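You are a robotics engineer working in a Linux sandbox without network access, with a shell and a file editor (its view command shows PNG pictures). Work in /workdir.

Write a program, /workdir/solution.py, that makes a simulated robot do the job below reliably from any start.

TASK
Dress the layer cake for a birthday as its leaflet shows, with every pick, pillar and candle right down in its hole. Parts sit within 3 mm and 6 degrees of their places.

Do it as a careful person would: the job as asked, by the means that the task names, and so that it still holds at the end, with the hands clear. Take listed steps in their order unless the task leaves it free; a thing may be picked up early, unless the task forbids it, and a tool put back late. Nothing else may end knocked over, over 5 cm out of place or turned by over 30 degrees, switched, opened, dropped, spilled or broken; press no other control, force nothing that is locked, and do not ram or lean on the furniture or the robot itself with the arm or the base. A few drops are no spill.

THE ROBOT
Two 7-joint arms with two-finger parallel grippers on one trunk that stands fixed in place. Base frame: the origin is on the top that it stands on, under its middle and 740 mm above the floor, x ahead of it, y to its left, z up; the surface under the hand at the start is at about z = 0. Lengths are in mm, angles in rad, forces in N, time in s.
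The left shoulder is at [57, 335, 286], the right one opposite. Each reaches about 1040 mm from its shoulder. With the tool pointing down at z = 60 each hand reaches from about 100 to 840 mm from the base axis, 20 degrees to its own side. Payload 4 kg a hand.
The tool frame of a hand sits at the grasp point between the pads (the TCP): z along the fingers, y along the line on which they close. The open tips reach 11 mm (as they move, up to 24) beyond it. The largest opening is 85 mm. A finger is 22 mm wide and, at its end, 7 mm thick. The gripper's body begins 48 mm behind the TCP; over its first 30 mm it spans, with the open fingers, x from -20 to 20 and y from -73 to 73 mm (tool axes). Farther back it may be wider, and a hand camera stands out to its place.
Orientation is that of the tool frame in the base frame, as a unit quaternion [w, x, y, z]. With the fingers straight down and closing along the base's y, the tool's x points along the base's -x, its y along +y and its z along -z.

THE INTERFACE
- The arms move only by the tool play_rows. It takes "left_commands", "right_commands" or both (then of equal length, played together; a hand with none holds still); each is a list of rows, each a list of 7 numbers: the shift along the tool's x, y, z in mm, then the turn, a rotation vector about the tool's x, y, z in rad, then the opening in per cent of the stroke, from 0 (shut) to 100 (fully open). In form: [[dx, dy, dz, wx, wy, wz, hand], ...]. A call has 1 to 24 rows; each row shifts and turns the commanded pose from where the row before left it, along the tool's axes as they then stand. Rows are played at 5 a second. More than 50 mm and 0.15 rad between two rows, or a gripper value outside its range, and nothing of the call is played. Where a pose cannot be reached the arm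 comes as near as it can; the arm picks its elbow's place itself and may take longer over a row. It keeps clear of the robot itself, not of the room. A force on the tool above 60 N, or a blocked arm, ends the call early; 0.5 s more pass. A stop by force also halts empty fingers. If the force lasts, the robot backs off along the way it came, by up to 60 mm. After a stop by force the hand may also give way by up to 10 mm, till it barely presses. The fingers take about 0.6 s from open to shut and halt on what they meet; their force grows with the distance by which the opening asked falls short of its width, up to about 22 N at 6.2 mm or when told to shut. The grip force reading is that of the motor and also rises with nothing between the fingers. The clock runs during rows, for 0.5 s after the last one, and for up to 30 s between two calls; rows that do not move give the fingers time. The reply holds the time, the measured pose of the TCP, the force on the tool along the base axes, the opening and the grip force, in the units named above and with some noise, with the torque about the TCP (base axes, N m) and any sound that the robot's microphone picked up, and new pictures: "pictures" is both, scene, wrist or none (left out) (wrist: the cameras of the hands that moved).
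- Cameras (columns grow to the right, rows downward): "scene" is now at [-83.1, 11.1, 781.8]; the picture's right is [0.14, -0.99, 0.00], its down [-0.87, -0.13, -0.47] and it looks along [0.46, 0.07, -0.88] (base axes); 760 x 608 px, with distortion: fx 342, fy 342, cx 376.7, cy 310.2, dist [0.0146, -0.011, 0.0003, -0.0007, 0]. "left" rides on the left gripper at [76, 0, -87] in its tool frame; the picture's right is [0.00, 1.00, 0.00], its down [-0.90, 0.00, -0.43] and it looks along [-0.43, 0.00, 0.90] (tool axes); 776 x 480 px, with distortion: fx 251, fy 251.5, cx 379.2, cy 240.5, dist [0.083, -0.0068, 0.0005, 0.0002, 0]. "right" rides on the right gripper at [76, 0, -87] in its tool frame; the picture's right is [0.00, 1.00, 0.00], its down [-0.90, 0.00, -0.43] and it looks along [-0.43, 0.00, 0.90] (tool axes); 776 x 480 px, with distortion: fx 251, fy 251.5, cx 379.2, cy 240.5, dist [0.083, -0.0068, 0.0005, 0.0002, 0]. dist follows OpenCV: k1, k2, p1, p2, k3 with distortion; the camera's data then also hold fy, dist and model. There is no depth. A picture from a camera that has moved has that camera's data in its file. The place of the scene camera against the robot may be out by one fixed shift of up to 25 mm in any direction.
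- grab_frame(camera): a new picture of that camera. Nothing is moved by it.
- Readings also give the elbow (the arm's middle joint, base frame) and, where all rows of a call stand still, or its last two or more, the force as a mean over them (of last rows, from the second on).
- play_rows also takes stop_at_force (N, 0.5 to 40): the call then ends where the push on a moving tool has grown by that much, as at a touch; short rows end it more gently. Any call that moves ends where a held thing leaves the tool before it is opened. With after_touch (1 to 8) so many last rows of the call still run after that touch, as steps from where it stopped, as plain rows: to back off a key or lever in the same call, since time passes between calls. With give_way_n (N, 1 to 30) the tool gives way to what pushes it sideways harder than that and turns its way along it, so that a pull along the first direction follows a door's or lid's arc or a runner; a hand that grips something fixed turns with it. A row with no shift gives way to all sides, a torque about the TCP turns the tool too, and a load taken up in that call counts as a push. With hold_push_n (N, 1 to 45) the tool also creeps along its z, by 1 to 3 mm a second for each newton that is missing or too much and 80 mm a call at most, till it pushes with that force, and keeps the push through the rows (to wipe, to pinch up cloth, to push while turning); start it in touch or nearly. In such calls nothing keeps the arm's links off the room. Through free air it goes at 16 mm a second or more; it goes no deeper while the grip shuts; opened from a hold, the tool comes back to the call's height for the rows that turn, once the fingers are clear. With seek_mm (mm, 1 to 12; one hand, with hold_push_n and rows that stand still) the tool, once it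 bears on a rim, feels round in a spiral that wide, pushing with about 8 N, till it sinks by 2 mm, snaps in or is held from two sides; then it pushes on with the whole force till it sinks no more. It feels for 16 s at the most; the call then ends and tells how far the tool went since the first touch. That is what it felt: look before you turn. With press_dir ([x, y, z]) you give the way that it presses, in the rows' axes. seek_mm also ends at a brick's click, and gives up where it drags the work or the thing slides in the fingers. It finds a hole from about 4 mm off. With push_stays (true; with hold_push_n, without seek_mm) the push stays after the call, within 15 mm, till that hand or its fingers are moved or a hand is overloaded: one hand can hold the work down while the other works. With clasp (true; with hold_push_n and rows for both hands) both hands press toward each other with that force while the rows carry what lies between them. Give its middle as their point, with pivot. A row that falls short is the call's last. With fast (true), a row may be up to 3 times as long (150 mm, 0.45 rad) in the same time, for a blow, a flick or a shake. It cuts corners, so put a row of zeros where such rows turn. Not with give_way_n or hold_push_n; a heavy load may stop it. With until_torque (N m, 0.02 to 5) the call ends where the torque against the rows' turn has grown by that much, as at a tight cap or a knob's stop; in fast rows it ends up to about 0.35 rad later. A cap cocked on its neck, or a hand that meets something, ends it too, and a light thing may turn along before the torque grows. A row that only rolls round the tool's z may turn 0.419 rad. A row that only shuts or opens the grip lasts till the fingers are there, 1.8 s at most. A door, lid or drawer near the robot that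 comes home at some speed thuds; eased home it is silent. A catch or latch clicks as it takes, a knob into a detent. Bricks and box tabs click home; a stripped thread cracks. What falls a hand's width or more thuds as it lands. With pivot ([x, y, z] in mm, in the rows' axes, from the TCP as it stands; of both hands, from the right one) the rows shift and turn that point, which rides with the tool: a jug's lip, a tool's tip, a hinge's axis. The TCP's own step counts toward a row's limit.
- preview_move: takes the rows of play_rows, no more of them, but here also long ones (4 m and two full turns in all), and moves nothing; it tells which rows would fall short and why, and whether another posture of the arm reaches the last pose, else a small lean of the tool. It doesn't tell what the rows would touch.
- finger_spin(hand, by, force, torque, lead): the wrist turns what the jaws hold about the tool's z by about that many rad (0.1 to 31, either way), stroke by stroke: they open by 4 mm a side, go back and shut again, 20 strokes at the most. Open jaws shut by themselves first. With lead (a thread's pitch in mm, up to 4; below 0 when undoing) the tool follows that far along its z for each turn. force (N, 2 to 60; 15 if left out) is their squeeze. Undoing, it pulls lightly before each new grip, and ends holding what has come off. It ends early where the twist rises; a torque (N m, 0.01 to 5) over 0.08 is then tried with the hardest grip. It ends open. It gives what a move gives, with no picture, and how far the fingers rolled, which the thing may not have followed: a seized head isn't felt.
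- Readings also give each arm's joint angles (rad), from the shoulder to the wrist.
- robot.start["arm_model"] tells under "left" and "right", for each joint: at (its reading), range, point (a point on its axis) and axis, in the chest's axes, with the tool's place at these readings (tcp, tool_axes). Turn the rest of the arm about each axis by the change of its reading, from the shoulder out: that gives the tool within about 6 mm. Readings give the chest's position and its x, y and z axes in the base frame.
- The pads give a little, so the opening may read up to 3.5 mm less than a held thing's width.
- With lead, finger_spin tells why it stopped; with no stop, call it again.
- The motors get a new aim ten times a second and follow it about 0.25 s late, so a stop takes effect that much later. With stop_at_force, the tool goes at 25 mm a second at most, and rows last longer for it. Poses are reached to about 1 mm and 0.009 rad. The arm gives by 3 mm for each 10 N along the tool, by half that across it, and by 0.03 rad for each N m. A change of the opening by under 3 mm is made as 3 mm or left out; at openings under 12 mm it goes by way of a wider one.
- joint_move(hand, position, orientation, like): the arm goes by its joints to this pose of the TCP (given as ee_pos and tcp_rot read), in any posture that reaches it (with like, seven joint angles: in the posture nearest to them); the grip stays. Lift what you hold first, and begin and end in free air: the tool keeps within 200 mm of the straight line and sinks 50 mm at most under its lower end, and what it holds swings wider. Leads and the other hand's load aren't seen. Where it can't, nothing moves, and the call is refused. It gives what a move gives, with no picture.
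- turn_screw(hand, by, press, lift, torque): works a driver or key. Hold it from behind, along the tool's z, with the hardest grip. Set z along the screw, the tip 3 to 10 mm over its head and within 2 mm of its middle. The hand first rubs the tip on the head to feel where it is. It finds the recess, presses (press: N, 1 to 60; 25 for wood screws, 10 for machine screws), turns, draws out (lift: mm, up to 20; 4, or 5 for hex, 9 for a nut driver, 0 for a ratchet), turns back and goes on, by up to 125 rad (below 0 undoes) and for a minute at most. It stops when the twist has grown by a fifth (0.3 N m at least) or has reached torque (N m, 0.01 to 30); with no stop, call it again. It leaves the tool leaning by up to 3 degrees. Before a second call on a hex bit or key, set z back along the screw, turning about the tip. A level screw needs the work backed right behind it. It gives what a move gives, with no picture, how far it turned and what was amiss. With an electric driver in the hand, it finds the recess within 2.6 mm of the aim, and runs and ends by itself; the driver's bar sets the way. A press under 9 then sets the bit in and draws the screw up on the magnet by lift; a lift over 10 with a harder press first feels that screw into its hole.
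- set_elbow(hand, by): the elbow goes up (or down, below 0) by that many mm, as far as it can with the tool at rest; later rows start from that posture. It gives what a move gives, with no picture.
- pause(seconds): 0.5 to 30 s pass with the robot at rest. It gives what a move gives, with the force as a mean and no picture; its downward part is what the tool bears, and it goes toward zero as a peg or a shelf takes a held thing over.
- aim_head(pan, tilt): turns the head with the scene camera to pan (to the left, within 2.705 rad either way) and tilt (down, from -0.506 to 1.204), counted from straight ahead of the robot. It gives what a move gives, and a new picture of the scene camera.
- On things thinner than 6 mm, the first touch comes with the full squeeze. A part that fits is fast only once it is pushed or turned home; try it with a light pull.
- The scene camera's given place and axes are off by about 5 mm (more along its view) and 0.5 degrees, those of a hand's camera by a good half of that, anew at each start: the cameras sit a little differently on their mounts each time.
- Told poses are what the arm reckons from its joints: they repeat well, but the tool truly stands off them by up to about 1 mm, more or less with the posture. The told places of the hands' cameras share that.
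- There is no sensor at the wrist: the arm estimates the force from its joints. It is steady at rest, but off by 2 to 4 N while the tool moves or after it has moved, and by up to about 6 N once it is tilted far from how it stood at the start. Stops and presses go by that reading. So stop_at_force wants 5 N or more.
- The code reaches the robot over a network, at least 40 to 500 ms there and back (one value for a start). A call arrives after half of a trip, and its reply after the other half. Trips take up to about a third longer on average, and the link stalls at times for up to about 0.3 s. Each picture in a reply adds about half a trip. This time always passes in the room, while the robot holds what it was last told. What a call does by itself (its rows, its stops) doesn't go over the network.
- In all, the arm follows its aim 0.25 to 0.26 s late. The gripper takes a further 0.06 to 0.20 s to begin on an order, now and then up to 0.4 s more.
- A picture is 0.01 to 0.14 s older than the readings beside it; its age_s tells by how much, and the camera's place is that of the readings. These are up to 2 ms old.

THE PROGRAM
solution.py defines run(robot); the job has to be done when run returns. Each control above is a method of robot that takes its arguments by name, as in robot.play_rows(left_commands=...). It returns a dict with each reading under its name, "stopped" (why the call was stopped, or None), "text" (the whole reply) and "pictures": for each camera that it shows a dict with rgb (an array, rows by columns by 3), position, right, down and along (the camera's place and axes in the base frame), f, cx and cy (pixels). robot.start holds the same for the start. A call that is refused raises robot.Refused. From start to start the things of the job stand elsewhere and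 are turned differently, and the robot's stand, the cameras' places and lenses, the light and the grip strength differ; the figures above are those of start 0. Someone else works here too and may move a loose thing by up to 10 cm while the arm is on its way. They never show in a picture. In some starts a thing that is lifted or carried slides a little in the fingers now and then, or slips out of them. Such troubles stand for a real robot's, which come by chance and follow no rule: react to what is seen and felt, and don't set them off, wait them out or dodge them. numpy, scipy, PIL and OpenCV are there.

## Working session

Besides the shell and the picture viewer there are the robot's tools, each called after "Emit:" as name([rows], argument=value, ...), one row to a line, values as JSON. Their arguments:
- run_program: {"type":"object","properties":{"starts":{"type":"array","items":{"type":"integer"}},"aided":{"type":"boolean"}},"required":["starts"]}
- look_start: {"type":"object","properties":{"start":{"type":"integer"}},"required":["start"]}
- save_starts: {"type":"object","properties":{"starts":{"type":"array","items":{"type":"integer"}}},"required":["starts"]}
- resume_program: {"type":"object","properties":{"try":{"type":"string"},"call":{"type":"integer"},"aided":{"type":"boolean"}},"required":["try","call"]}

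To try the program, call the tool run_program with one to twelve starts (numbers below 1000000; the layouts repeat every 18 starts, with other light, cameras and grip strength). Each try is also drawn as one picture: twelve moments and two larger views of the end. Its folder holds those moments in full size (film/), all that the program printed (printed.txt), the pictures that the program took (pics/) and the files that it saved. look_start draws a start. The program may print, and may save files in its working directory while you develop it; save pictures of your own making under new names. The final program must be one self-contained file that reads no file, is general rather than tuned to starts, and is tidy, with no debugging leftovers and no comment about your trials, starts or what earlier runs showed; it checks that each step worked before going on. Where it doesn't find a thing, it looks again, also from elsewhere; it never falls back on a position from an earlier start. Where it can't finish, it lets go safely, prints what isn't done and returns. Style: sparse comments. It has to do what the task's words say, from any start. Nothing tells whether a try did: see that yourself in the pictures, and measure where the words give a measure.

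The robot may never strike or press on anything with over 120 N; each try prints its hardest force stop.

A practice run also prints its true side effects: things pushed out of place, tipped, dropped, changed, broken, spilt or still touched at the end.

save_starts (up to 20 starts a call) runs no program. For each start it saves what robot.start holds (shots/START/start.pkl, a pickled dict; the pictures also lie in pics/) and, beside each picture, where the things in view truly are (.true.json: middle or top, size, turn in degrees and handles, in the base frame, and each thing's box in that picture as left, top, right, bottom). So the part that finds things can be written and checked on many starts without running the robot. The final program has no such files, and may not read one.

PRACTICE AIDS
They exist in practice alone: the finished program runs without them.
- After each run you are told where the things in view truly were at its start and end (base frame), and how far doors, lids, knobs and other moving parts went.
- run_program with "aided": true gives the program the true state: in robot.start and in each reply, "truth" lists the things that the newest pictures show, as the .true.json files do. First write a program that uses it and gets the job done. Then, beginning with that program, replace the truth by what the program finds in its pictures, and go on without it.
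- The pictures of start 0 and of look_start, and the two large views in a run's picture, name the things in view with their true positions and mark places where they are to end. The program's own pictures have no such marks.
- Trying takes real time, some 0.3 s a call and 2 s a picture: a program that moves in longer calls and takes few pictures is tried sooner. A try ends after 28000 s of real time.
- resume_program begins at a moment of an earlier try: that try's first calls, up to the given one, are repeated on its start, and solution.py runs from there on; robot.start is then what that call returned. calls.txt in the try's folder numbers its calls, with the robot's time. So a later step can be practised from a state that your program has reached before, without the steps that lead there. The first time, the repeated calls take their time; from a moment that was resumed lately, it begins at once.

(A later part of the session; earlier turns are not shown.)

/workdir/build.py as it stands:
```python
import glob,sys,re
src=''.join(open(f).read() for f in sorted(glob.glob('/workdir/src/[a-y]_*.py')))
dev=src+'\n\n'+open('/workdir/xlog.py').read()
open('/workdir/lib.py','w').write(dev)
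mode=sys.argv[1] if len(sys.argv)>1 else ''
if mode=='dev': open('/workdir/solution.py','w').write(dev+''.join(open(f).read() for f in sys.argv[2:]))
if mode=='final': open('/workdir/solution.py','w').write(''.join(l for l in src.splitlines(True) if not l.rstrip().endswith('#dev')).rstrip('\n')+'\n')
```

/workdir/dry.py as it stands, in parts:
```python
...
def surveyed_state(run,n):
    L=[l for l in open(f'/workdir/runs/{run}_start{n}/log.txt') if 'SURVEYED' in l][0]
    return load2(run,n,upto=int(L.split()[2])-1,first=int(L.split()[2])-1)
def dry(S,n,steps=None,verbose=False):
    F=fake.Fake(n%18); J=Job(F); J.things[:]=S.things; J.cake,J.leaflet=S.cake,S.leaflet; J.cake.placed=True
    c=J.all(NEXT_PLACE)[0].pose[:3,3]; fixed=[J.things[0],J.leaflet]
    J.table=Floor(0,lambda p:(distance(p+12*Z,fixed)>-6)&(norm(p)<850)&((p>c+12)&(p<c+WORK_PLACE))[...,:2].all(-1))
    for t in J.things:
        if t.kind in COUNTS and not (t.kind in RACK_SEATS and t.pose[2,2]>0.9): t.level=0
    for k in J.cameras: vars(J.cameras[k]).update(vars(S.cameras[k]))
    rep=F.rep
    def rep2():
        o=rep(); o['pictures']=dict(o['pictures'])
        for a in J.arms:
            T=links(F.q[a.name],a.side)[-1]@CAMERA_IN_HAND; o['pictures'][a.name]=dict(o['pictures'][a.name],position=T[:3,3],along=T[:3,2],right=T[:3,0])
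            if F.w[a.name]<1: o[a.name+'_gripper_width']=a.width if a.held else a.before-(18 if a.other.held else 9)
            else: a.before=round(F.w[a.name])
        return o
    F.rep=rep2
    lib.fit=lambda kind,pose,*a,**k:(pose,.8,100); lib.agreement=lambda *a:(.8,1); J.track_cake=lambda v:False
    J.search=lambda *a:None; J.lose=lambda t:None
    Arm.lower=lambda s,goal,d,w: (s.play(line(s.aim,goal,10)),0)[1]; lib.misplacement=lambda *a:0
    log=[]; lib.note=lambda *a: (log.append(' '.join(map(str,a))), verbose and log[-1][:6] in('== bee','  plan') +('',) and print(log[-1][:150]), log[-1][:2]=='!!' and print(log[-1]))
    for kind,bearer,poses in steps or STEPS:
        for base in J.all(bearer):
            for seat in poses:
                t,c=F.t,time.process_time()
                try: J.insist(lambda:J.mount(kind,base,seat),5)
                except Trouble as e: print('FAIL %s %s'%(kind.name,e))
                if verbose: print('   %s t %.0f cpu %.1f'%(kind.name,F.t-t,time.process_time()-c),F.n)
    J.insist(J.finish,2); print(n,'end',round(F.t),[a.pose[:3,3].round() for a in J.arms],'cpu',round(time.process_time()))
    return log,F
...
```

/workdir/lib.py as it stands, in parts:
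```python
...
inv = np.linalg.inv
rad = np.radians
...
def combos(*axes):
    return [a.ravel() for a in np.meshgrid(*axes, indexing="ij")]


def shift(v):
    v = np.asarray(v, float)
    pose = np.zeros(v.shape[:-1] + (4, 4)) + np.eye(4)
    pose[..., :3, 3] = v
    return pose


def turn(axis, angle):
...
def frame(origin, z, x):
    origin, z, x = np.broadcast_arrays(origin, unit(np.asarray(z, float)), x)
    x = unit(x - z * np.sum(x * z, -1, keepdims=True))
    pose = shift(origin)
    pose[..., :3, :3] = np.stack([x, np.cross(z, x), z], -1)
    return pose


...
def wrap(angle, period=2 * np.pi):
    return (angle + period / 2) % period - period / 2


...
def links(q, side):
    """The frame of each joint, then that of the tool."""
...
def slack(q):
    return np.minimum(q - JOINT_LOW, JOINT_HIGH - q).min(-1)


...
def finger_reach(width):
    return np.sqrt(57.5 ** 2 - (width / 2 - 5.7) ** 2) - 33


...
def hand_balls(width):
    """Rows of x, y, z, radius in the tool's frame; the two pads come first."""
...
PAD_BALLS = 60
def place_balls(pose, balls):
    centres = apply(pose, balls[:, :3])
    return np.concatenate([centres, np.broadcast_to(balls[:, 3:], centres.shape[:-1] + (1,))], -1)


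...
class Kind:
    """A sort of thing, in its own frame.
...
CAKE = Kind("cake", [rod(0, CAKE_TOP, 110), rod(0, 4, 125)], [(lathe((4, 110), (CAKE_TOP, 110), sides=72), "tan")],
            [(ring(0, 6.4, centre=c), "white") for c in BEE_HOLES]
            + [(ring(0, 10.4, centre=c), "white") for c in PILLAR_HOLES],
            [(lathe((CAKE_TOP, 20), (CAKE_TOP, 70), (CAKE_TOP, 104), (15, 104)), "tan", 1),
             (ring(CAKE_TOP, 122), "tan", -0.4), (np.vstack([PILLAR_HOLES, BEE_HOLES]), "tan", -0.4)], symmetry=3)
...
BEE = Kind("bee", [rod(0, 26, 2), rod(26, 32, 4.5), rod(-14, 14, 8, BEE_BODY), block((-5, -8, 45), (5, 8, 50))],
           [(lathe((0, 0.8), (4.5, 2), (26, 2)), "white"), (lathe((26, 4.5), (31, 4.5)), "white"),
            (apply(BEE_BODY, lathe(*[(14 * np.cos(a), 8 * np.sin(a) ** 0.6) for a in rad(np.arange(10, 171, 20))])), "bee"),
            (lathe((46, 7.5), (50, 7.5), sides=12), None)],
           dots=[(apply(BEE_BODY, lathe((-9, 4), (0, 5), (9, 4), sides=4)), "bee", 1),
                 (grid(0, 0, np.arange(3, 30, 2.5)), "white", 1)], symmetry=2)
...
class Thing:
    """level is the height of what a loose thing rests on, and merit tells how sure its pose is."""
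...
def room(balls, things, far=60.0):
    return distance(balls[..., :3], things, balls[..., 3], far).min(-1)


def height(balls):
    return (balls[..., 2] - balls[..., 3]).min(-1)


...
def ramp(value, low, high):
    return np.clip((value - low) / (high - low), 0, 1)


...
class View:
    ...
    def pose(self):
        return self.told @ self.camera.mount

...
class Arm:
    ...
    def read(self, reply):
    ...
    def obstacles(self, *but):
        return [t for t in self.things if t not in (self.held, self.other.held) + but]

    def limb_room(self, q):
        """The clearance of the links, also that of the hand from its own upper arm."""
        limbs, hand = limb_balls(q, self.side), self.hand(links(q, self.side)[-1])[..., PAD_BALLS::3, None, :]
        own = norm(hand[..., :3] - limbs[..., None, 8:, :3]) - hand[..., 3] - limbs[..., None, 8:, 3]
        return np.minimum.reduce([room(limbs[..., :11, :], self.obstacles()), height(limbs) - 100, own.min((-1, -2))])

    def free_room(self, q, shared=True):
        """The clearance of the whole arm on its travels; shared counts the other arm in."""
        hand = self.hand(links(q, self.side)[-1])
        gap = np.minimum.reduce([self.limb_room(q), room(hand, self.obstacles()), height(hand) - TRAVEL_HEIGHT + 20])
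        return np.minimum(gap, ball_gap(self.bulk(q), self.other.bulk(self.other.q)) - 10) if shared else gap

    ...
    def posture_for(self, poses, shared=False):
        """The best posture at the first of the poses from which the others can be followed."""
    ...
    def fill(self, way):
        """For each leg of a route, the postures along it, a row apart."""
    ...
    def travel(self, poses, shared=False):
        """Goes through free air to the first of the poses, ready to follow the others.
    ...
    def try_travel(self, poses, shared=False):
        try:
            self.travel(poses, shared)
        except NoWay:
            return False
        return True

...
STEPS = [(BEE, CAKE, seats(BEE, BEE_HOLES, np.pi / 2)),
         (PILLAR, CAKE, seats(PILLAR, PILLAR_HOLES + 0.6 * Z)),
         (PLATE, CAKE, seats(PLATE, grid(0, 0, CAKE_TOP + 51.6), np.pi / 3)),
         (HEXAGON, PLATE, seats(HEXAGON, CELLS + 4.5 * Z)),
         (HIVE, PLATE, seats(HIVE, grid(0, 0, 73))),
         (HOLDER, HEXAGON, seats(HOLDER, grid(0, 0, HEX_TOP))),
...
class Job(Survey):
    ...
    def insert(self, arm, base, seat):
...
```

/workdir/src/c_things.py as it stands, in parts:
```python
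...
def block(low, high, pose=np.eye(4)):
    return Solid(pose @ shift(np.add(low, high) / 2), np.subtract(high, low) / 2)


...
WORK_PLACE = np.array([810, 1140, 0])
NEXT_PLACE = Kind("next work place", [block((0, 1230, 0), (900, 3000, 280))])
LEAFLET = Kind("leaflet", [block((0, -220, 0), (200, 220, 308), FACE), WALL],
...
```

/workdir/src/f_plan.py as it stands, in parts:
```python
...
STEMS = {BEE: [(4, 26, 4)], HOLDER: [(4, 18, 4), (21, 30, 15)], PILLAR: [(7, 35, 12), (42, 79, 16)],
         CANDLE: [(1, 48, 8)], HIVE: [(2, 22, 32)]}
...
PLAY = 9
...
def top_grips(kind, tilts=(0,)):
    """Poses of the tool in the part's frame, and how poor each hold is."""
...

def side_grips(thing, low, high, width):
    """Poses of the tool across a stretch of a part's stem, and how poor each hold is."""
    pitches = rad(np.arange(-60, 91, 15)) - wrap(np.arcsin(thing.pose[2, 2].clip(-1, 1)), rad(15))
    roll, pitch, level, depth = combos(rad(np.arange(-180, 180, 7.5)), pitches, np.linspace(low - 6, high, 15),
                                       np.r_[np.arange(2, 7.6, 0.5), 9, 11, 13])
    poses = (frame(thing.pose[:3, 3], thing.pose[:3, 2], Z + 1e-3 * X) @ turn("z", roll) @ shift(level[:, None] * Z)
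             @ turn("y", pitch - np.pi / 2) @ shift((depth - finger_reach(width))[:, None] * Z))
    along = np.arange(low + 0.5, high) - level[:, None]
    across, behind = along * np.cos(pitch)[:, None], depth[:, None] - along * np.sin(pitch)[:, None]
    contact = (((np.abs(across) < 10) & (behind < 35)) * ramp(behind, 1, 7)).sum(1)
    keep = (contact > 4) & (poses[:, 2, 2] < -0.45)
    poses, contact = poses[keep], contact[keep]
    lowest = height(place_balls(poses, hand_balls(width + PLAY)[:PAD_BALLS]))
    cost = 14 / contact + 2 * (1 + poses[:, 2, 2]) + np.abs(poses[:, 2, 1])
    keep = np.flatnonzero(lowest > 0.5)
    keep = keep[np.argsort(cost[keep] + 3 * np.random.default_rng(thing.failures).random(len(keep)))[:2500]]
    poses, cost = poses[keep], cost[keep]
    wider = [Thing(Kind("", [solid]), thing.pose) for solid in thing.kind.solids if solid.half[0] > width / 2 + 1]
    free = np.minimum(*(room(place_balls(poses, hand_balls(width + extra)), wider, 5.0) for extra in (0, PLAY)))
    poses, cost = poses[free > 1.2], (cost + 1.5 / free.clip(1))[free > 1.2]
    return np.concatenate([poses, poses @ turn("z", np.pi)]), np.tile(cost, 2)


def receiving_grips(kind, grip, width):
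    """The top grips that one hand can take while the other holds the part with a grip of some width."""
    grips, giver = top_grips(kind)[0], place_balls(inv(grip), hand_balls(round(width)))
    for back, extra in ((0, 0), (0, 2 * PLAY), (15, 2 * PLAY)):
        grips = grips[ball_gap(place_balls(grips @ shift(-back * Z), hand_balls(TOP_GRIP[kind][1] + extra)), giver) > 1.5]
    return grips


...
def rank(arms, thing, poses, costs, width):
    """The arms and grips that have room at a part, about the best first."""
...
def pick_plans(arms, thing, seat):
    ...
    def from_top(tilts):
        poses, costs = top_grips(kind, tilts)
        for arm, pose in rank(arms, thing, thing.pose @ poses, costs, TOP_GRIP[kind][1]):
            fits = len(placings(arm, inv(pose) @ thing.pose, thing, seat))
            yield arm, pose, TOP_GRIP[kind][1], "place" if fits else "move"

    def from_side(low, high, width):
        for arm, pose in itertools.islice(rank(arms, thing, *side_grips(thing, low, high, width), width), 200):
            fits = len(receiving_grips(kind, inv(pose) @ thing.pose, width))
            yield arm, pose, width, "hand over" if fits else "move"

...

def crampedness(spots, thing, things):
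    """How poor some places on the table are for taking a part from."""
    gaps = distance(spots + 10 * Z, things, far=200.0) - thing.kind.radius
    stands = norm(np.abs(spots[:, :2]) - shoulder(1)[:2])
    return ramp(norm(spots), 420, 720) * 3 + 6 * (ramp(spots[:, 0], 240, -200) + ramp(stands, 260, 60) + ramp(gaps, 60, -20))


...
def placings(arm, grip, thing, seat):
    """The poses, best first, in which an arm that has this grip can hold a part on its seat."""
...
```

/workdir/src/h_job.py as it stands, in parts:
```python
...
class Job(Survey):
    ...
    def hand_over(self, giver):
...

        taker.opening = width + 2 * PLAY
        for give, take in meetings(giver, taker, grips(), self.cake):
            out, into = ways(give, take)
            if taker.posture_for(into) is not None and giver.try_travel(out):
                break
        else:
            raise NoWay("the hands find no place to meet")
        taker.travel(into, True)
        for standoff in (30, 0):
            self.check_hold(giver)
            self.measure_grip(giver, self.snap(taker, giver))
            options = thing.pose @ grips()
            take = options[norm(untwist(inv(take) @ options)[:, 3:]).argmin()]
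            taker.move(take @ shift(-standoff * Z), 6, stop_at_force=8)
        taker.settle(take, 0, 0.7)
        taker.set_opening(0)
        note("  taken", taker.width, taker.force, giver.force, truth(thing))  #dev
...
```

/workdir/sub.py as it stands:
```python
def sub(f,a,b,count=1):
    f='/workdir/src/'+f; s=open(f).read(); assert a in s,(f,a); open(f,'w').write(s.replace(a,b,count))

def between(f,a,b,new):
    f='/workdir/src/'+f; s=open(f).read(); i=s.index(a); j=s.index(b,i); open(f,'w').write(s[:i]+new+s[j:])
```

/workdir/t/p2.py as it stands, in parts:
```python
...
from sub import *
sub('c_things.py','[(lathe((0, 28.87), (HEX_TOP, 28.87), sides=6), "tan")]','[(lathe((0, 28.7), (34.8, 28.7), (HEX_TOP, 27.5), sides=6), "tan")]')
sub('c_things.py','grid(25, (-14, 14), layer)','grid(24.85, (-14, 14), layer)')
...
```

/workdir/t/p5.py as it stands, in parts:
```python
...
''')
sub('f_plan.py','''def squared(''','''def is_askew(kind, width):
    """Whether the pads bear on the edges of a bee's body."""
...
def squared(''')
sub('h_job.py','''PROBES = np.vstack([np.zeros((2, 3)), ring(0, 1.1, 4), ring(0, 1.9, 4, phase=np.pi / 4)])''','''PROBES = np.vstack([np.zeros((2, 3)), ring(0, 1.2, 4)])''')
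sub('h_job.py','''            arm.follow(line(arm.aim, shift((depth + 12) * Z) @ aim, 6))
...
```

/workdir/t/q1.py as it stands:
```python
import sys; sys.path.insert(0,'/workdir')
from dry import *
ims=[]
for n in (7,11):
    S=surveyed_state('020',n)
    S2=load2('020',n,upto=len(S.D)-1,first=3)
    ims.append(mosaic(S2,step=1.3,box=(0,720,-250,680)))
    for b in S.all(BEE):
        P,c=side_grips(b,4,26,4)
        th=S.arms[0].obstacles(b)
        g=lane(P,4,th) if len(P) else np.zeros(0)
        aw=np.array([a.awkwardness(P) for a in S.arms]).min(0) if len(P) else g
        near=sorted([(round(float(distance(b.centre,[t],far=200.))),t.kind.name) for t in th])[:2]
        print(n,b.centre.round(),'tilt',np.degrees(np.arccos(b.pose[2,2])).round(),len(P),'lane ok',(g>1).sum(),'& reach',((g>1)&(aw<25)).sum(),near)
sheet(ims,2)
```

```bash
cd /workdir && python - <<'E'
from sub import *
between('f_plan.py','def side_grips','def receiving_grips','''def side_grips(thing, low, high, width):
    """Poses of the tool across a stretch of a part's stem, no lower than the table allows, and how poor each hold is."""
    pitches = rad(np.arange(-60, 91, 7.5)) - wrap(np.arcsin(thing.pose[2, 2].clip(-1, 1)), rad(7.5))
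    roll, pitch, level, depth = combos(rad(np.arange(-180, 180, 7.5)), pitches, np.linspace(low - 6, high, 20), (4, 7, 10, 13))
    poses = (frame(thing.pose[:3, 3], thing.pose[:3, 2], Z + 1e-3 * X) @ turn("z", roll) @ shift(level[:, None] * Z)
             @ turn("y", pitch - np.pi / 2) @ shift((depth - finger_reach(width))[:, None] * Z))
    poses, pitch, level, depth = (values[poses[:, 2, 2] < -0.45] for values in (poses, pitch, level, depth))
    back = (height(place_balls(poses, hand_balls(width + PLAY)[:PAD_BALLS])) - 0.4).clip(max=0) / poses[:, 2, 2]
    poses, along = poses @ shift(-back[:, None] * Z), np.arange(low + 0.5, high) - level[:, None]
    across, behind = along * np.cos(pitch)[:, None], (depth - back)[:, None] - along * np.sin(pitch)[:, None]
    contact = (((np.abs(across) < 10) & (behind < 35)) * ramp(behind, 1, 7)).sum(1)
    cost = 14 / contact.clip(1) + 2 * (1 + poses[:, 2, 2]) + np.abs(poses[:, 2, 1])
    keep = np.flatnonzero((contact > 3.5) & ((back < 3) | (depth == 4)))
    keep = keep[np.argsort(cost[keep] + 3 * np.random.default_rng(thing.failures).random(len(keep)))[:2500]]
    poses, cost = poses[keep], cost[keep]
    wider = [Thing(Kind("", [solid]), thing.pose) for solid in thing.kind.solids if solid.half[0] > width / 2 + 1]
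    free = np.minimum(*(room(place_balls(poses, hand_balls(width + extra)), wider, 5.0) for extra in (0, PLAY)))
    poses, cost = poses[free > 1.2], (cost + 1.5 / free.clip(1))[free > 1.2]
    return np.concatenate([poses, poses @ turn("z", np.pi)]), np.tile(cost, 2)


''')
s=open('dry.py').read()
s=s.replace("t.level=0\n","t.level=0\n        t.merit=.8\n",1)
s=s.replace("    J.search=lambda *a:None; J.lose=lambda t:None\n","""    J.search=lambda *a:None; J.lose=lambda t:None; J.review=lambda *a:None; J.reconsider=lambda *a:True
    def forget(th,place):
        who=sys._getframe(1).f_code.co_name
        if who=='push_free': th.pose=shift(.6*(place-th.centre))@th.pose
        elif who=='put_down': J.put=th
        else: J.things.remove(th)
    J.forget=forget
    rel=J.release
    def release(arm):
        th=arm.held; rel(arm)
        if getattr(J,'put',None) is th: th.level=0; J.put=None
    J.release=release
""")
s=s.replace("log[-1][:6] in('== bee','  plan')","log[-1][:6] in('== bee','  plan','  push')")
open('dry.py','w').write(s)
E
python build.py; python t/q1.py;  (python dry.py 020 7 v > t/dry_7.txt 2>&1 &  python dry.py 020 11 v > t/dry_11.txt 2>&1; wait); for n in 7 11; do grep -v "^  plan.* w \(22\|50\|8\|32\|12\) \|pillar t\|cake t\|candle t" t/dry_$n.txt | cut -c1-130 | uniq | head -50; echo; done
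```

```text
7 [240. 186.   6.] tilt 79.0 10 lane ok 0 & reach 0 [(33, 'cake'), (51, 'rack')]
7 [289. 483.   8.] tilt 90.0 996 lane ok 773 & reach 301 [(30, 'bee'), (96, 'rack')]
7 [186. 427.   8.] tilt 90.0 1006 lane ok 699 & reach 141 [(61, 'rack'), (92, 'bee')]
7 [328. 443.   8.] tilt 90.0 1004 lane ok 660 & reach 343 [(43, 'bee'), (55, 'rack')]
7 [164. 152.   7.] tilt 82.0 154 lane ok 133 & reach 130 [(58, 'bee'), (69, 'cake')]
11 [187. 360.   8.] tilt 90.0 996 lane ok 574 & reach 289 [(47, 'rack'), (77, 'trunk')]
11 [298. 531.   8.] tilt 90.0 1006 lane ok 348 & reach 162 [(34, 'bee'), (43, 'rack')]
11 [209. 480.   6.] tilt 79.0 10 lane ok 6 & reach 0 [(25, 'rack'), (77, 'bee')]
11 [336. 538.  10.] tilt 70.0 66 lane ok 63 & reach 61 [(26, 'bee'), (49, 'rack')]
11 [521. 276.   8.] tilt 90.0 1006 lane ok 0 & reach 0 [(15, 'leaflet'), (94, 'cake')]
== bee at [185.96 427.23   8.  ] yaw 41 tilt 90
  plan right hand over w 4 gap 6.0 [-0.08  0.28 -0.96] [-8.03 -0.   23.2 ] [ 0.97 -0.   -0.26]
!!  the left arm finds no way
!!  the bee has to be gripped anew
== bee at [163.77 151.7    7.32] yaw 154 tilt 82
  plan right hand over w 4 gap 15.0 [-0.  0. -1.] [-11.15   0.    21.96] [ 0.99  0.   -0.14]
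   bee t 149 cpu 4.4 {'pic': 4, 'rows': 69, 'jm': 2}
== bee at [328.47 443.46   8.  ] yaw -168 tilt 90
  plan left hand over w 4 gap 15.0 [ 0.05 -0.25 -0.97] [-8.03  0.   22.53] [ 0.97  0.   -0.26]
   bee t 73 cpu 2.9 {'pic': 5, 'rows': 107, 'jm': 2}
== bee at [288.5  483.36   8.  ] yaw -43 tilt 90
  plan left hand over w 4 gap 6.0 [-0.09 -0.1  -0.99] [-9.71  0.   16.89] [ 0.99 -0.    0.13]
   bee t 59 cpu 11.6 {'pic': 6, 'rows': 141, 'jm': 2}
== bee at [239.54 186.21   5.83] yaw -42 tilt 79
  push right [ 0.06 -0.34 -0.94] [-34.   0.   0.]
!!  the bee can't be gripped where it is
== bee at [463.   -66.02   8.35] yaw -173 tilt 75
  plan right hand over w 4 gap 6.0 [-0. -0. -1.] [-9.46  0.   23.22] [ 0.97 -0.   -0.26]
   bee t 88 cpu 3.4 {'pic': 8, 'rows': 192, 'jm': 3}
== bee at [219.14 186.21   5.83] yaw -42 tilt 79
  plan right hand over w 4 gap 5.2 [-0.  0. -1.] [-12.5   -0.    24.04] [ 0.98  0.   -0.19]
   bee t 59 cpu 1.2 {'pic': 9, 'rows': 226, 'jm': 3}
!!  no bee is to be seen
FAIL bee no bee is to be seen
   bee t 8 cpu 0.1 {'pic': 14, 'rows': 229, 'jm': 3}
   plate t 35 cpu 8.9 {'pic': 18, 'rows': 331, 'jm': 5}
   hive t 45 cpu 2.0 {'pic': 22, 'rows': 448, 'jm': 7}
  plan left hand over w 4 gap 6.0 [ 0.02 -0.13 -0.99] [-4.28  0.   18.01] [ 0.99 -0.    0.13]
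   holder t 65 cpu 2.2 {'pic': 23, 'rows': 486, 'jm': 7}
  plan right hand over w 4 gap 6.0 [-0.  0. -1.] [-4.32  0.   17.5 ] [ 1. -0. -0.]
!!  the left arm finds no way
   holder t 64 cpu 4.2 {'pic': 25, 'rows': 524, 'jm': 7}
  plan left move w 15 gap 4.9 [ 0.02  0.13 -0.99] [21.92  0.   15.35] [-0.99 -0.    0.13]
!!  the holder has to be gripped anew
  plan left hand over w 4 gap 15.0 [-0.  0. -1.] [-3.26  0.   17.38] [ 1. -0. -0.]
   holder t 111 cpu 6.3 {'pic': 27, 'rows': 585, 'jm': 7}
7 end 1124 [array([500., 330., 230.]), array([ 500., -330.,  230.])] cpu 61

== bee at [187.33 359.86   8.  ] yaw -178 tilt 90
  plan right hand over w 4 gap 4.0 [-0.13 -0.01 -0.99] [-8.32  0.   18.56] [1. 0. 0.]
!!  the bee can't be brought to its place
!!  the bee has to be gripped anew
== bee at [298.48 531.39   8.  ] yaw -34 tilt 90
  plan left hand over w 4 gap 5.1 [-0.  0. -1.] [-12.74  -0.    17.1 ] [ 1. -0. -0.]
   bee t 141 cpu 3.6 {'pic': 5, 'rows': 73, 'jm': 1}
== bee at [335.89 537.5    9.51] yaw 80 tilt 70
  plan left hand over w 4 gap 6.0 [-0.  0. -1.] [-9.2   0.   24.14] [ 0.94 -0.   -0.34]
   bee t 68 cpu 5.3 {'pic': 6, 'rows': 108, 'jm': 2}
== bee at [209.19 479.66   5.83] yaw 149 tilt 79
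  push left [-0.17 -0.3  -0.94] [ 29.51 110.12   0.  ]
!!  the bee can't be gripped where it is
== bee at [520.7  275.61   8.  ] yaw -28 tilt 90
  push right [ 0.57 -0.   -0.82] [-42.    72.75   0.  ]
!!  the bee can't be gripped where it is
== bee at [261.99  -6.    26.49] yaw 33 tilt 0
  plan left place w 16 gap 15.0 [ 0.  0. -1.] [ 0.   -0.   57.45] [-0. -0. -1.]
   bee t 106 cpu 9.5 {'pic': 9, 'rows': 164, 'jm': 2}
== bee at [226.89 545.73   5.83] yaw 149 tilt 79
  plan left hand over w 4 gap 6.0 [-0.07 -0.11 -0.99] [10.68  0.   26.57] [-0.95 -0.   -0.32]
   bee t 61 cpu 8.5 {'pic': 10, 'rows': 198, 'jm': 2}
== bee at [495.5  319.26   8.  ] yaw -28 tilt 90
  plan left hand over w 4 gap 10.2 [-0.  0. -1.] [-9.79 -0.   17.38] [ 1.  0. -0.]
   bee t 55 cpu 1.9 {'pic': 11, 'rows': 231, 'jm': 2}
!!  no bee is to be seen
FAIL bee no bee is to be seen
   bee t 2 cpu 0.1 {'pic': 16, 'rows': 232, 'jm': 2}
   plate t 33 cpu 1.8 {'pic': 20, 'rows': 344, 'jm': 2}
   hive t 34 cpu 10.9 {'pic': 24, 'rows': 457, 'jm': 3}
  plan left hand over w 4 gap 6.0 [-0. -0. -1.] [-3.26 -0.   17.5 ] [ 1.  0. -0.]
   holder t 67 cpu 2.4 {'pic': 25, 'rows': 496, 'jm': 3}
  plan left hand over w 4 gap 6.0 [-0.  0. -1.] [-2.21 -0.   17.5 ] [1. 0. 0.]
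   holder t 58 cpu 2.4 {'pic': 26, 'rows': 530, 'jm': 3}
  plan right hand over w 4 gap 3.9 [-0.  0. -1.] [-3.26 -0.   17.5 ] [ 1. -0.  0.]
   holder t 67 cpu 2.2 {'pic': 27, 'rows': 568, 'jm': 3}
11 end 1083 [array([473., 481., 340.]), array([ 473., -180.,  230.])] cpu 69
```

```bash
cd /workdir && cat > t/q2.py <<'E'
import sys; sys.path.insert(0,'/workdir')
from dry import *
n=int(sys.argv[1])
S=surveyed_state('020',n)
ot=Arm.travel
def tr(s,poses,shared=False):
    try: ot(s,poses,shared); print('  travel ok',s.name,poses[0][:3,3].round(),shared)
    except NoWay as e:
        g=s.posture_for(poses,shared); g2=s.posture_for(poses,True)
        ends=np.array([s.q]+([g] if g is not None else []))
        print('  travel FAIL',s.name,'from',s.pose[:3,3].round(),s.pose[:3,2],'to',poses[0][:3,3].round(),poses[0][:3,2],shared,e,'posture',g is not None,g2 is not None,'room',s.free_room(ends,False),s.free_room(ends,True),'other',s.other.pose[:3,3].round(),sys._getframe(2).f_code.co_name,'slack',slack(s.q).round(2)); raise
Arm.travel=tr
dry(S,n,steps=[(BEE,CAKE,STEPS[0][2][:1])],verbose=True)
E
python t/q2.py 11 | cut -c1-260 | head -30; python t/q2.py 7 | cut -c1-260 | head -30
```

```text
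== bee at [187.33 359.86   8.  ] yaw -178 tilt 90
  travel ok right [218. 358. 135.] False
  travel ok right [ 473. -180.  230.] True
  travel ok left [217. 387. 132.] False
  travel FAIL right from [ 474. -179.  230.] [ 0.  0. -1.] to [188. 345. 140.] [-0. -0. -1.] False the right arm finds no way posture False False room [60.] [60.] other [217. 387. 132.] pick slack 0.85
  travel FAIL right from [ 474. -179.  230.] [ 0.  0. -1.] to [188. 346. 140.] [-0. -0. -1.] False the right arm finds no way posture False False room [60.] [60.] other [217. 387. 132.] pick slack 0.85
  travel FAIL right from [ 474. -179.  230.] [ 0.  0. -1.] to [188. 345. 140.] [-0. -0. -1.] False the right arm finds no way posture False False room [60.] [60.] other [217. 387. 132.] pick slack 0.85
  travel FAIL right from [ 474. -179.  230.] [ 0.  0. -1.] to [188. 343. 140.] [-0. -0. -1.] False the right arm finds no way posture False False room [60.] [60.] other [217. 387. 132.] pick slack 0.85
  travel FAIL right from [ 474. -179.  230.] [ 0.  0. -1.] to [188. 342. 140.] [-0. -0. -1.] False the right arm finds no way posture False False room [60.] [60.] other [217. 387. 132.] pick slack 0.85
  travel FAIL right from [ 474. -179.  230.] [ 0.  0. -1.] to [188. 346. 140.] [-0. -0. -1.] False the right arm finds no way posture False False room [60.] [60.] other [217. 387. 132.] pick slack 0.85
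  travel FAIL right from [ 474. -179.  230.] [ 0.  0. -1.] to [188. 348. 140.] [-0. -0. -1.] False the right arm finds no way posture False False room [60.] [60.] other [217. 387. 132.] pick slack 0.85
  travel FAIL right from [ 474. -179.  230.] [ 0.  0. -1.] to [188. 343. 140.] [-0. -0. -1.] False the right arm finds no way posture False False room [60.] [60.] other [217. 387. 132.] pick slack 0.85
  travel FAIL right from [ 474. -179.  230.] [ 0.  0. -1.] to [188. 344. 141.] [-0.01  0.13 -0.99] False the right arm finds no way posture False False room [60.] [60.] other [217. 387. 132.] pick slack 0.85
  travel FAIL right from [ 474. -179.  230.] [ 0.  0. -1.] to [188. 340. 140.] [-0. -0. -1.] False the right arm finds no way posture False False room [60.] [60.] other [217. 387. 132.] pick slack 0.85
  travel FAIL right from [ 474. -179.  230.] [ 0.  0. -1.] to [188. 340. 140.] [-0. -0. -1.] False the right arm finds no way posture False False room [60.] [60.] other [217. 387. 132.] pick slack 0.85
  travel FAIL right from [ 474. -179.  230.] [ 0.  0. -1.] to [188. 342. 141.] [-0.01  0.13 -0.99] False the right arm finds no way posture False False room [60.] [60.] other [217. 387. 132.] pick slack 0.85
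  travel FAIL right from [ 474. -179.  230.] [ 0.  0. -1.] to [188. 342. 140.] [-0. -0. -1.] False the right arm finds no way posture False False room [60.] [60.] other [217. 387. 132.] pick slack 0.85
  travel FAIL right from [ 474. -179.  230.] [ 0.  0. -1.] to [188. 339. 140.] [-0. -0. -1.] False the right arm finds no way posture False False room [60.] [60.] other [217. 387. 132.] pick slack 0.85
  travel FAIL right from [ 474. -179.  230.] [ 0.  0. -1.] to [188. 339. 141.] [-0.01  0.13 -0.99] False the right arm finds no way posture False False room [60.] [60.] other [217. 387. 132.] pick slack 0.85
  travel FAIL right from [ 474. -179.  230.] [ 0.  0. -1.] to [188. 341. 141.] [-0.01  0.13 -0.99] False the right arm finds no way posture False False room [60.] [60.] other [217. 387. 132.] pick slack 0.85
  travel FAIL right from [ 474. -179.  230.] [ 0.  0. -1.] to [188. 348. 140.] [-0. -0. -1.] False the right arm finds no way posture False False room [60.] [60.] other [217. 387. 132.] pick slack 0.85
  travel FAIL right from [ 474. -179.  230.] [ 0.  0. -1.] to [188. 339. 140.] [-0. -0. -1.] False the right arm finds no way posture False False room [60.] [60.] other [217. 387. 132.] pick slack 0.85
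  travel FAIL right from [ 474. -179.  230.] [ 0.  0. -1.] to [188. 345. 143.] [-0. -0. -1.] False the right arm finds no way posture False False room [60.] [60.] other [217. 387. 132.] pick slack 0.85
  travel FAIL right from [ 474. -179.  230.] [ 0.  0. -1.] to [188. 345. 141.] [-0.01  0.13 -0.99] False the right arm finds no way posture False False room [60.] [60.] other [217. 387. 132.] pick slack 0.85
  travel FAIL right from [ 474. -179.  230.] [ 0.  0. -1.] to [188. 337. 140.] [-0. -0. -1.] False the right arm finds no way posture False False room [60.] [60.] other [217. 387. 132.] pick slack 0.85
  travel FAIL right from [ 474. -179.  230.] [ 0.  0. -1.] to [188. 338. 141.] [-0.01  0.13 -0.99] False the right arm finds no way posture False False room [60.] [60.] other [217. 387. 132.] pick slack 0.85
  travel FAIL right from [ 474. -179.  230.] [ 0.  0. -1.] to [188. 346. 143.] [-0. -0. -1.] False the right arm finds no way posture False False room [60.] [60.] other [217. 387. 132.] pick slack 0.85
  travel FAIL right from [ 474. -179.  230.] [ 0.  0. -1.] to [188. 343. 143.] [-0.01  0.13 -0.99] False the right arm finds no way posture False False room [60.] [60.] other [217. 387. 132.] pick slack 0.85
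  travel FAIL left from [217. 387. 132.] [-0.62 -0.03 -0.78] to [-16. 763. 230.] [ 0.  0. -1.] True the left arm finds no way posture False False room [12.82] [12.82] other [ 474. -179.  230.] <genexpr> slack 0.41
  travel FAIL left from [217. 387. 132.] [-0.62 -0.03 -0.78] to [136. 763. 230.] [ 0.  0. -1.] True the left arm finds no way posture False False room [12.82] [12.82] other [ 474. -179.  230.] <genexpr> slack 0.41
== bee at [185.96 427.23   8.  ] yaw 41 tilt 90
  travel ok left [320. 549. 340.] True
  travel ok right [217. 425. 135.] False
  travel ok right [ 473. -180.  230.] True
  travel ok left [215. 454. 132.] False
  travel ok left [320. 549. 340.] True
  travel FAIL right from [ 474. -180.  230.] [-0. -0. -1.] to [177. 434. 143.] [-0.08  0.28 -0.96] False the right arm finds no way posture True False room [60.    8.39] [60.    5.48] other [321. 549. 340.] pick slack 0.88
  travel FAIL left from [321. 549. 340.] [ 0.  0. -1.] to [119. 665. 230.] [ 0.  0. -1.] True the left arm finds no way posture False False room [60.] [60.] other [ 474. -180.  230.] <genexpr> slack 0.65
  travel FAIL left from [321. 549. 340.] [ 0.  0. -1.] to [136. 763. 230.] [ 0.  0. -1.] True the left arm finds no way posture False False room [60.] [60.] other [ 474. -180.  230.] <genexpr> slack 0.65
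  travel ok left [230. 624. 230.] True
  travel ok right [177. 434. 143.] False
  plan right hand over w 4 gap 6.0 [-0.08  0.28 -0.96] [-8.03 -0.   23.2 ] [ 0.97 -0.   -0.26]
  travel FAIL left from [230. 624. 230.] [ 0. -0. -1.] to [119. 665. 230.] [ 0.  0. -1.] True the left arm finds no way posture False False room [19.43] [19.43] other [177. 434. 143.] <genexpr> slack 0.55
  travel ok left [-160.  711.  230.] True
  travel ok right [354. 220. 239.] False
  travel FAIL left from [-160.  711.  230.] [-0. -0. -1.] to [409. 302. 274.] [-0.48 -0.71 -0.51] True the left arm finds no way posture True True room [28.16 18.19] [28.16 16.27] other [354. 220. 239.] mount slack 0.34
!!  the left arm finds no way
  travel ok right [ 473. -180.  230.] True
  travel ok right [272. 207. 198.] False
  travel FAIL left from [-160.  711.  230.] [-0. -0. -1.] to [314. 303. 195.] [-0.49 -0.86 -0.13] True the left arm finds no way posture True True room [28.16 38.53] [28.16 16.27] other [272. 207. 198.] mount slack 0.34
!!  the left arm finds no way
  travel ok right [ 473. -180.  230.] True
  travel ok right [465. -82. 145.] False
!!  the bee has to be gripped anew
  travel ok right [ 473. -180.  340.] True
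== bee at [163.77 151.7    7.32] yaw 154 tilt 82
  travel ok right [166. 155. 138.] False
  travel FAIL right from [166. 155. 138.] [ 0.21  0.37 -0.91] to [167. 150. 138.] [ 0.37 -0.21 -0.91] False the right arm finds no way posture False False room [21.76] [21.76] other [-160.  711.  230.] aim_camera slack 0.52
  travel FAIL left from [-160.  711.  230.] [-0. -0. -1.] to [-16. 763. 230.] [ 0.  0. -1.] True the left arm finds no way posture False False room [28.16] [28.16] other [166. 155. 138.] <genexpr> slack 0.34
  travel ok left [-16. 763. 340.] True
```

```bash
cd /workdir && python t/q2.py 11 | grep -v "pick slack" | cut -c1-250 | sed -n 5,32p
```

```text
  travel FAIL left from [217. 387. 132.] [-0.62 -0.03 -0.78] to [-16. 763. 230.] [ 0.  0. -1.] True the left arm finds no way posture False False room [12.82] [12.82] other [ 474. -179.  230.] <genexpr> slack 0.41
  travel FAIL left from [217. 387. 132.] [-0.62 -0.03 -0.78] to [136. 763. 230.] [ 0.  0. -1.] True the left arm finds no way posture False False room [12.82] [12.82] other [ 474. -179.  230.] <genexpr> slack 0.41
  travel ok left [119. 665. 230.] True
  travel ok right [190. 343. 141.] False
  plan right hand over w 4 gap 4.0 [-0.13 -0.01 -0.99] [-8.32  0.   18.56] [1. 0. 0.]
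  travel ok right [438. -14. 229.] False
  travel ok left [431.  93. 200.] True
!!  the bee can't be brought to its place
  travel ok left [500. 330. 340.] True
  travel ok right [ 473. -180.  340.] True
!!  the bee can't be brought to its place
!!  the bee can't be brought to its place
  travel ok left [262.  -6. 179.] False
!!  the bee has to be gripped anew
  travel ok left [500. 330. 340.] True
== bee at [298.48 531.39   8.  ] yaw -34 tilt 90
  travel ok left [316. 557. 135.] False
  travel ok left [273. 549. 135.] False
  travel ok left [305. 542. 140.] False
  plan left hand over w 4 gap 5.1 [-0.  0. -1.] [-12.74  -0.    17.1 ] [ 1. -0. -0.]
  travel ok left [462. -58. 199.] False
  travel ok right [ 461. -104.  294.] True
  travel ok left [473. 480. 230.] True
  travel ok right [256. 206. 196.] False
  travel ok left [324. 261. 130.] True
   bee t 141 cpu 4.6 {'pic': 5, 'rows': 73, 'jm': 1}
  travel ok left [500. 330. 340.] True
  travel ok right [ 473. -180.  230.] True
```

```bash
cd /workdir && python - <<'E'
from sub import *
between('f_plan.py','    def from_side(low, high, width):','def crampedness','''    def from_side(group):
        for low, high, width in STEMS.get(kind, ()) if group else ():
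            for arm, pose in itertools.islice(rank(group, thing, *side_grips(thing, low, high, width), width), 200):
                fits = arm in givers and len(receiving_grips(kind, inv(pose) @ thing.pose, width))
                yield arm, pose, width, "hand over" if fits else "move"

    kind, makeshifts = thing.kind, []
    givers = [arm for arm in arms if len(placings(arm.other, inv(top_grips(kind)[0][0]), thing, seat))]
    for plan in itertools.chain(from_top([0, -15, 15, -30, 30]), from_side(givers), from_top([-45, 45, -60, 60])):
        if plan[-1] == "move":
            makeshifts.append(plan)
        else:
            yield plan
    yield from makeshifts
    yield from from_side([arm for arm in arms if arm not in givers])


''')
sub('h_job.py','''        taker.travel(into, True)
        for standoff''','''        if not taker.try_travel(into, True):
            taker.travel(into)
            giver.travel(out, True)
        for standoff''')
E
python build.py; python t/q2.py 11 | grep -v "pick slack" | cut -c1-200 | head -30;  python t/q2.py 7 | grep -v "pick slack" | cut -c1-200 | head -30
```

```text
== bee at [187.33 359.86   8.  ] yaw -178 tilt 90
  travel ok right [218. 358. 135.] False
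  travel ok right [ 473. -180.  230.] True
  travel ok left [217. 387. 132.] False
  travel FAIL left from [217. 387. 132.] [-0.62 -0.03 -0.78] to [-16. 763. 230.] [ 0.  0. -1.] True the left arm finds no way posture False False room [13.63] [13.63] other [ 474. -179.  230.] <genexp
  travel FAIL left from [217. 387. 132.] [-0.62 -0.03 -0.78] to [136. 763. 230.] [ 0.  0. -1.] True the left arm finds no way posture False False room [13.63] [13.63] other [ 474. -179.  230.] <genexp
  travel ok left [119. 665. 230.] True
  travel ok right [190. 345. 141.] False
  plan right move w 4 gap 4.1 [-0.13 -0.01 -0.99] [-9.79  0.   18.56] [1. 0. 0.]
  travel ok right [ 488. -210.  148.] False
!!  the bee has to be gripped anew
== bee at [298.48 531.39   8.  ] yaw -34 tilt 90
  travel ok left [326. 545. 135.] False
  travel ok left [285. 559. 135.] False
  travel ok left [306. 543. 140.] False
  plan left hand over w 4 gap 3.9 [-0.  0. -1.] [-11.26  -0.    17.1 ] [ 1. -0. -0.]
  travel FAIL left from [306. 543. 140.] [-0.  0. -1.] to [457. -41. 200.] [-0.56 -0.75 -0.34] False the left arm finds no way posture False False room [24.] [24.] other [ 490. -209.  143.] hand_over 
  travel FAIL left from [306. 543. 140.] [-0.  0. -1.] to [ 418. -102.  227.] [-0.71 -0.69 -0.16] False the left arm finds no way posture False False room [24.] [24.] other [ 490. -209.  143.] hand_ov
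  travel ok right [ 500. -330.  230.] True
  travel ok left [436. -95. 198.] False
  travel ok right [ 457. -200.  208.] True
  travel ok left [500. 330. 230.] True
  travel ok right [255. 205. 195.] False
  travel ok left [324. 261. 130.] True
   bee t 122 cpu 4.5 {'pic': 2, 'rows': 63, 'jm': 1}
  travel ok left [500. 330. 340.] True
  travel ok right [ 473. -180.  230.] True
11 end 130 [array([500., 330., 340.]), array([ 474., -179.,  230.])] cpu 6
== bee at [185.96 427.23   8.  ] yaw 41 tilt 90
  travel ok left [320. 549. 340.] True
  travel ok right [217. 425. 135.] False
  travel ok right [ 473. -180.  230.] True
  travel ok left [215. 454. 132.] False
  travel ok left [320. 549. 340.] True
  travel FAIL left from [321. 549. 340.] [ 0.  0. -1.] to [119. 665. 230.] [ 0.  0. -1.] True the left arm finds no way posture False False room [60.] [60.] other [ 474. -180.  230.] <genexpr> slack 0
  travel FAIL left from [321. 549. 340.] [ 0.  0. -1.] to [136. 763. 230.] [ 0.  0. -1.] True the left arm finds no way posture False False room [60.] [60.] other [ 474. -180.  230.] <genexpr> slack 0
  travel ok left [230. 624. 230.] True
  travel ok right [177. 434. 143.] False
  plan right hand over w 4 gap 6.0 [-0.08  0.28 -0.96] [-8.03 -0.   23.2 ] [ 0.97 -0.   -0.26]
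  travel FAIL left from [230. 624. 230.] [ 0. -0. -1.] to [119. 665. 230.] [ 0.  0. -1.] True the left arm finds no way posture False False room [19.43] [19.43] other [177. 434. 143.] <genexpr> slack 
  travel ok left [-160.  711.  230.] True
  travel ok right [354. 220. 239.] False
  travel FAIL left from [-160.  711.  230.] [-0. -0. -1.] to [409. 302. 274.] [-0.48 -0.71 -0.51] True the left arm finds no way posture True True room [28.16 18.19] [28.16 16.27] other [354. 220. 239
  travel FAIL left from [-160.  711.  230.] [-0. -0. -1.] to [409. 302. 274.] [-0.48 -0.71 -0.51] False the left arm finds no way posture True True room [28.16 18.19] [28.16 16.27] other [354. 220. 23
!!  the left arm finds no way
  travel ok right [ 473. -180.  230.] True
  travel ok right [272. 207. 198.] False
  travel FAIL left from [-160.  711.  230.] [-0. -0. -1.] to [314. 303. 195.] [-0.49 -0.86 -0.13] True the left arm finds no way posture True True room [28.16 38.53] [28.16 16.27] other [272. 207. 198
  travel FAIL left from [-160.  711.  230.] [-0. -0. -1.] to [314. 303. 195.] [-0.49 -0.86 -0.13] False the left arm finds no way posture True True room [28.16 38.53] [28.16 16.27] other [272. 207. 19
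!!  the left arm finds no way
  travel ok right [ 473. -180.  230.] True
  travel ok right [465. -82. 145.] False
!!  the bee has to be gripped anew
  travel ok right [ 473. -180.  340.] True
== bee at [163.77 151.7    7.32] yaw 154 tilt 82
  travel ok right [166. 155. 138.] False
  travel FAIL right from [166. 155. 138.] [ 0.21  0.37 -0.91] to [167. 150. 138.] [ 0.37 -0.21 -0.91] False the right arm finds no way posture False False room [21.76] [21.76] other [-160.  711.  230.
  travel FAIL left from [-160.  711.  230.] [-0. -0. -1.] to [-16. 763. 230.] [ 0.  0. -1.] True the left arm finds no way posture False False room [28.16] [28.16] other [166. 155. 138.] <genexpr> sla
```

```bash
cd /workdir && cat > t/q3.py <<'E'
import sys; sys.path.insert(0,'/workdir')
from dry import *
n=int(sys.argv[1])
S=surveyed_state('020',n)
print([ (t.kind.name,t.pose[:3,3].round()) for t in S.things[:5]])
ort=Arm.route
def rt(s,poses,shared):
    try: return ort(s,poses,shared)
    except NoWay:
        g=s.posture_for(poses,shared)
        if g is not None and not shared:
            print('q',s.q,'goal',g)
            p=np.vstack(s.fill([s.q,g])); T=links(p,s.side)[-1]
            hand=s.hand(T)
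            for i in range(0,len(p),2):
                print(T[i,:3,3].round(),T[i,:3,2],'limb',s.limb_room(p[i]).round(),'h',height(hand[i]).round(),sorted([(round(float(room(hand[i],[t]))),t.kind.name) for t in s.obstacles()])[:2])
            sys.exit()
        raise
Arm.route=rt
dry(S,n,steps=[(BEE,CAKE,STEPS[0][2][:1])],verbose=True)
E
python t/q3.py 7 | cut -c1-200
```

```text
[('trunk', array([0., 0., 0.])), ('head', array([0., 0., 0.])), ('cake', array([335.,  60.,   0.])), ('leaflet', array([519., -63.,   1.])), ('next work place', array([ -71., -549.,    0.]))]
== bee at [185.96 427.23   8.  ] yaw 41 tilt 90
  plan right hand over w 4 gap 6.0 [-0.08  0.28 -0.96] [-8.03 -0.   23.2 ] [ 0.97 -0.   -0.26]
q [-2.71  0.57 -0.97  1.62  0.49  1.22  2.13] goal [-0.88  0.95 -1.03  1.43 -0.11  1.68  0.59]
[-120.  724.  227.] [ 0.04 -0.02 -1.  ] limb 60.0 h 203.0 [(14, 'next work place'), (60, 'bee')]
[-37. 740. 221.] [ 0.11 -0.08 -0.99] limb 60.0 h 196.0 [(-58, 'next work place'), (60, 'bee')]
[ 47. 739. 218.] [ 0.16 -0.16 -0.97] limb 60.0 h 192.0 [(-82, 'next work place'), (60, 'bee')]
[130. 721. 217.] [ 0.18 -0.26 -0.95] limb 60.0 h 189.0 [(-69, 'next work place'), (60, 'bee')]
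[207. 688. 219.] [ 0.18 -0.37 -0.91] limb 60.0 h 189.0 [(-56, 'next work place'), (60, 'bee')]
[276. 639. 223.] [ 0.14 -0.48 -0.86] limb 60.0 h 191.0 [(-35, 'next work place'), (60, 'bee')]
[333. 578. 230.] [ 0.06 -0.59 -0.81] limb 60.0 h 196.0 [(9, 'next work place'), (60, 'bee')]
[376. 506. 240.] [-0.06 -0.67 -0.74] limb 60.0 h 205.0 [(54, 'next work place'), (60, 'bee')]
[403. 426. 252.] [-0.21 -0.72 -0.66] limb 60.0 h 217.0 [(60, 'bee'), (60, 'bee')]
[412. 344. 266.] [-0.39 -0.73 -0.56] limb 40.0 h 232.0 [(46, 'leaflet'), (60, 'bee')]
```

```bash
cd /workdir && python - <<'E'
from sub import *
sub('c_things.py','block((0, 1230, 0), (900, 3000, 280))','block((-400, 1230, 0), (900, 3000, 280))')
E
python build.py; cat > t/dryall.sh <<'E'
#!/bin/bash
# usage: dryall.sh RUN n n n
r=$1; shift
printf '%s\n' "$@" | xargs -P 2 -I{} sh -c "python dry.py $r {} v > t/dry_{}.txt 2>&1"
for n in "$@"; do echo "--- $n"; grep -v "^  plan\|  *[a-z ]* t [0-9]* cpu\|^==" t/dry_$n.txt | cut -c1-130 | uniq -c | head -20; done
E
chmod +x t/dryall.sh; t/dryall.sh 020 6 7 8 9 10 11
```

```text
--- 6
      5 !!  no bee is to be seen
      1 FAIL bee no bee is to be seen
      1 !!  the pillar has to be gripped anew
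      1 !!  there is no place to look from
      1 6 end 1101 [array([379., 214., 340.]), array([ 500., -330.,  230.])] cpu 89
--- 7
      1   push right [ 0.06 -0.34 -0.94] [-34.   0.   0.]
      1 !!  the bee can't be gripped where it is
      5 !!  no bee is to be seen
      1 FAIL bee no bee is to be seen
      1 !!  the left arm finds no way
      1 !!  the holder has to be gripped anew
      1 7 end 1098 [array([500., 330., 340.]), array([ 379., -214.,  230.])] cpu 110
--- 8
      1   push left [ 0.15 -0.85 -0.5 ] [-21.74 -81.14   0.  ]
      1 !!  the bee can't be gripped where it is
      1   push left [-0.29 -0.5  -0.82] [98.73 57.    0.  ]
      1 !!  the bee can't be gripped where it is
      5 !!  no bee is to be seen
      1 FAIL bee no bee is to be seen
      1   push left [ 0.34 -0.   -0.94] [-59.4 -59.4   0. ]
      1 !!  the holder can't be gripped where it is
      1 8 end 1082 [array([500., 330., 340.]), array([ 473., -180.,  340.])] cpu 80
--- 9
      1 Traceback (most recent call last):
      1   File "/workdir/dry.py", line 48, in <module>
      1     n=int(sys.argv[2]); dry(surveyed_state(sys.argv[1],n),n,verbose=len(sys.argv)>3)
      1                             ~~~~~~~~~~~~~~^^^^^^^^^^^^^^^
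      1   File "/workdir/dry.py", line 4, in surveyed_state
      1     L=[l for l in open(f'/workdir/runs/{run}_start{n}/log.txt') if 'SURVEYED' in l][0]
      1       ~~~~~~~~~~~~~~~~~~~~~~~~~~~~~~~~~~~~~~~~~~~~~~~~~~~~~~~~~~~~~~~~~~~~~~~~~~~~~^^^
      1 IndexError: list index out of range
--- 10
      5 !!  no bee is to be seen
      1 FAIL bee no bee is to be seen
      1 10 end 1015 [array([473., 180., 340.]), array([ 400., -330.,  340.])] cpu 61
--- 11
      1 !!  the bee has to be gripped anew
      1   push left [-0.17 -0.3  -0.94] [ 29.51 110.12   0.  ]
      1 !!  the bee can't be gripped where it is
      1   push right [ 0.57 -0.   -0.82] [-42.    72.75   0.  ]
      1 !!  the bee can't be gripped where it is
      5 !!  no bee is to be seen
      1 FAIL bee no bee is to be seen
      1 11 end 1093 [array([500., 330., 340.]), array([ 473., -180.,  230.])] cpu 70
```

```bash
cd /workdir && python build.py dev && rm -f ONLY_SURVEY && rm -rf src_024 && cp -r src src_024
```

```text
(no output)
```

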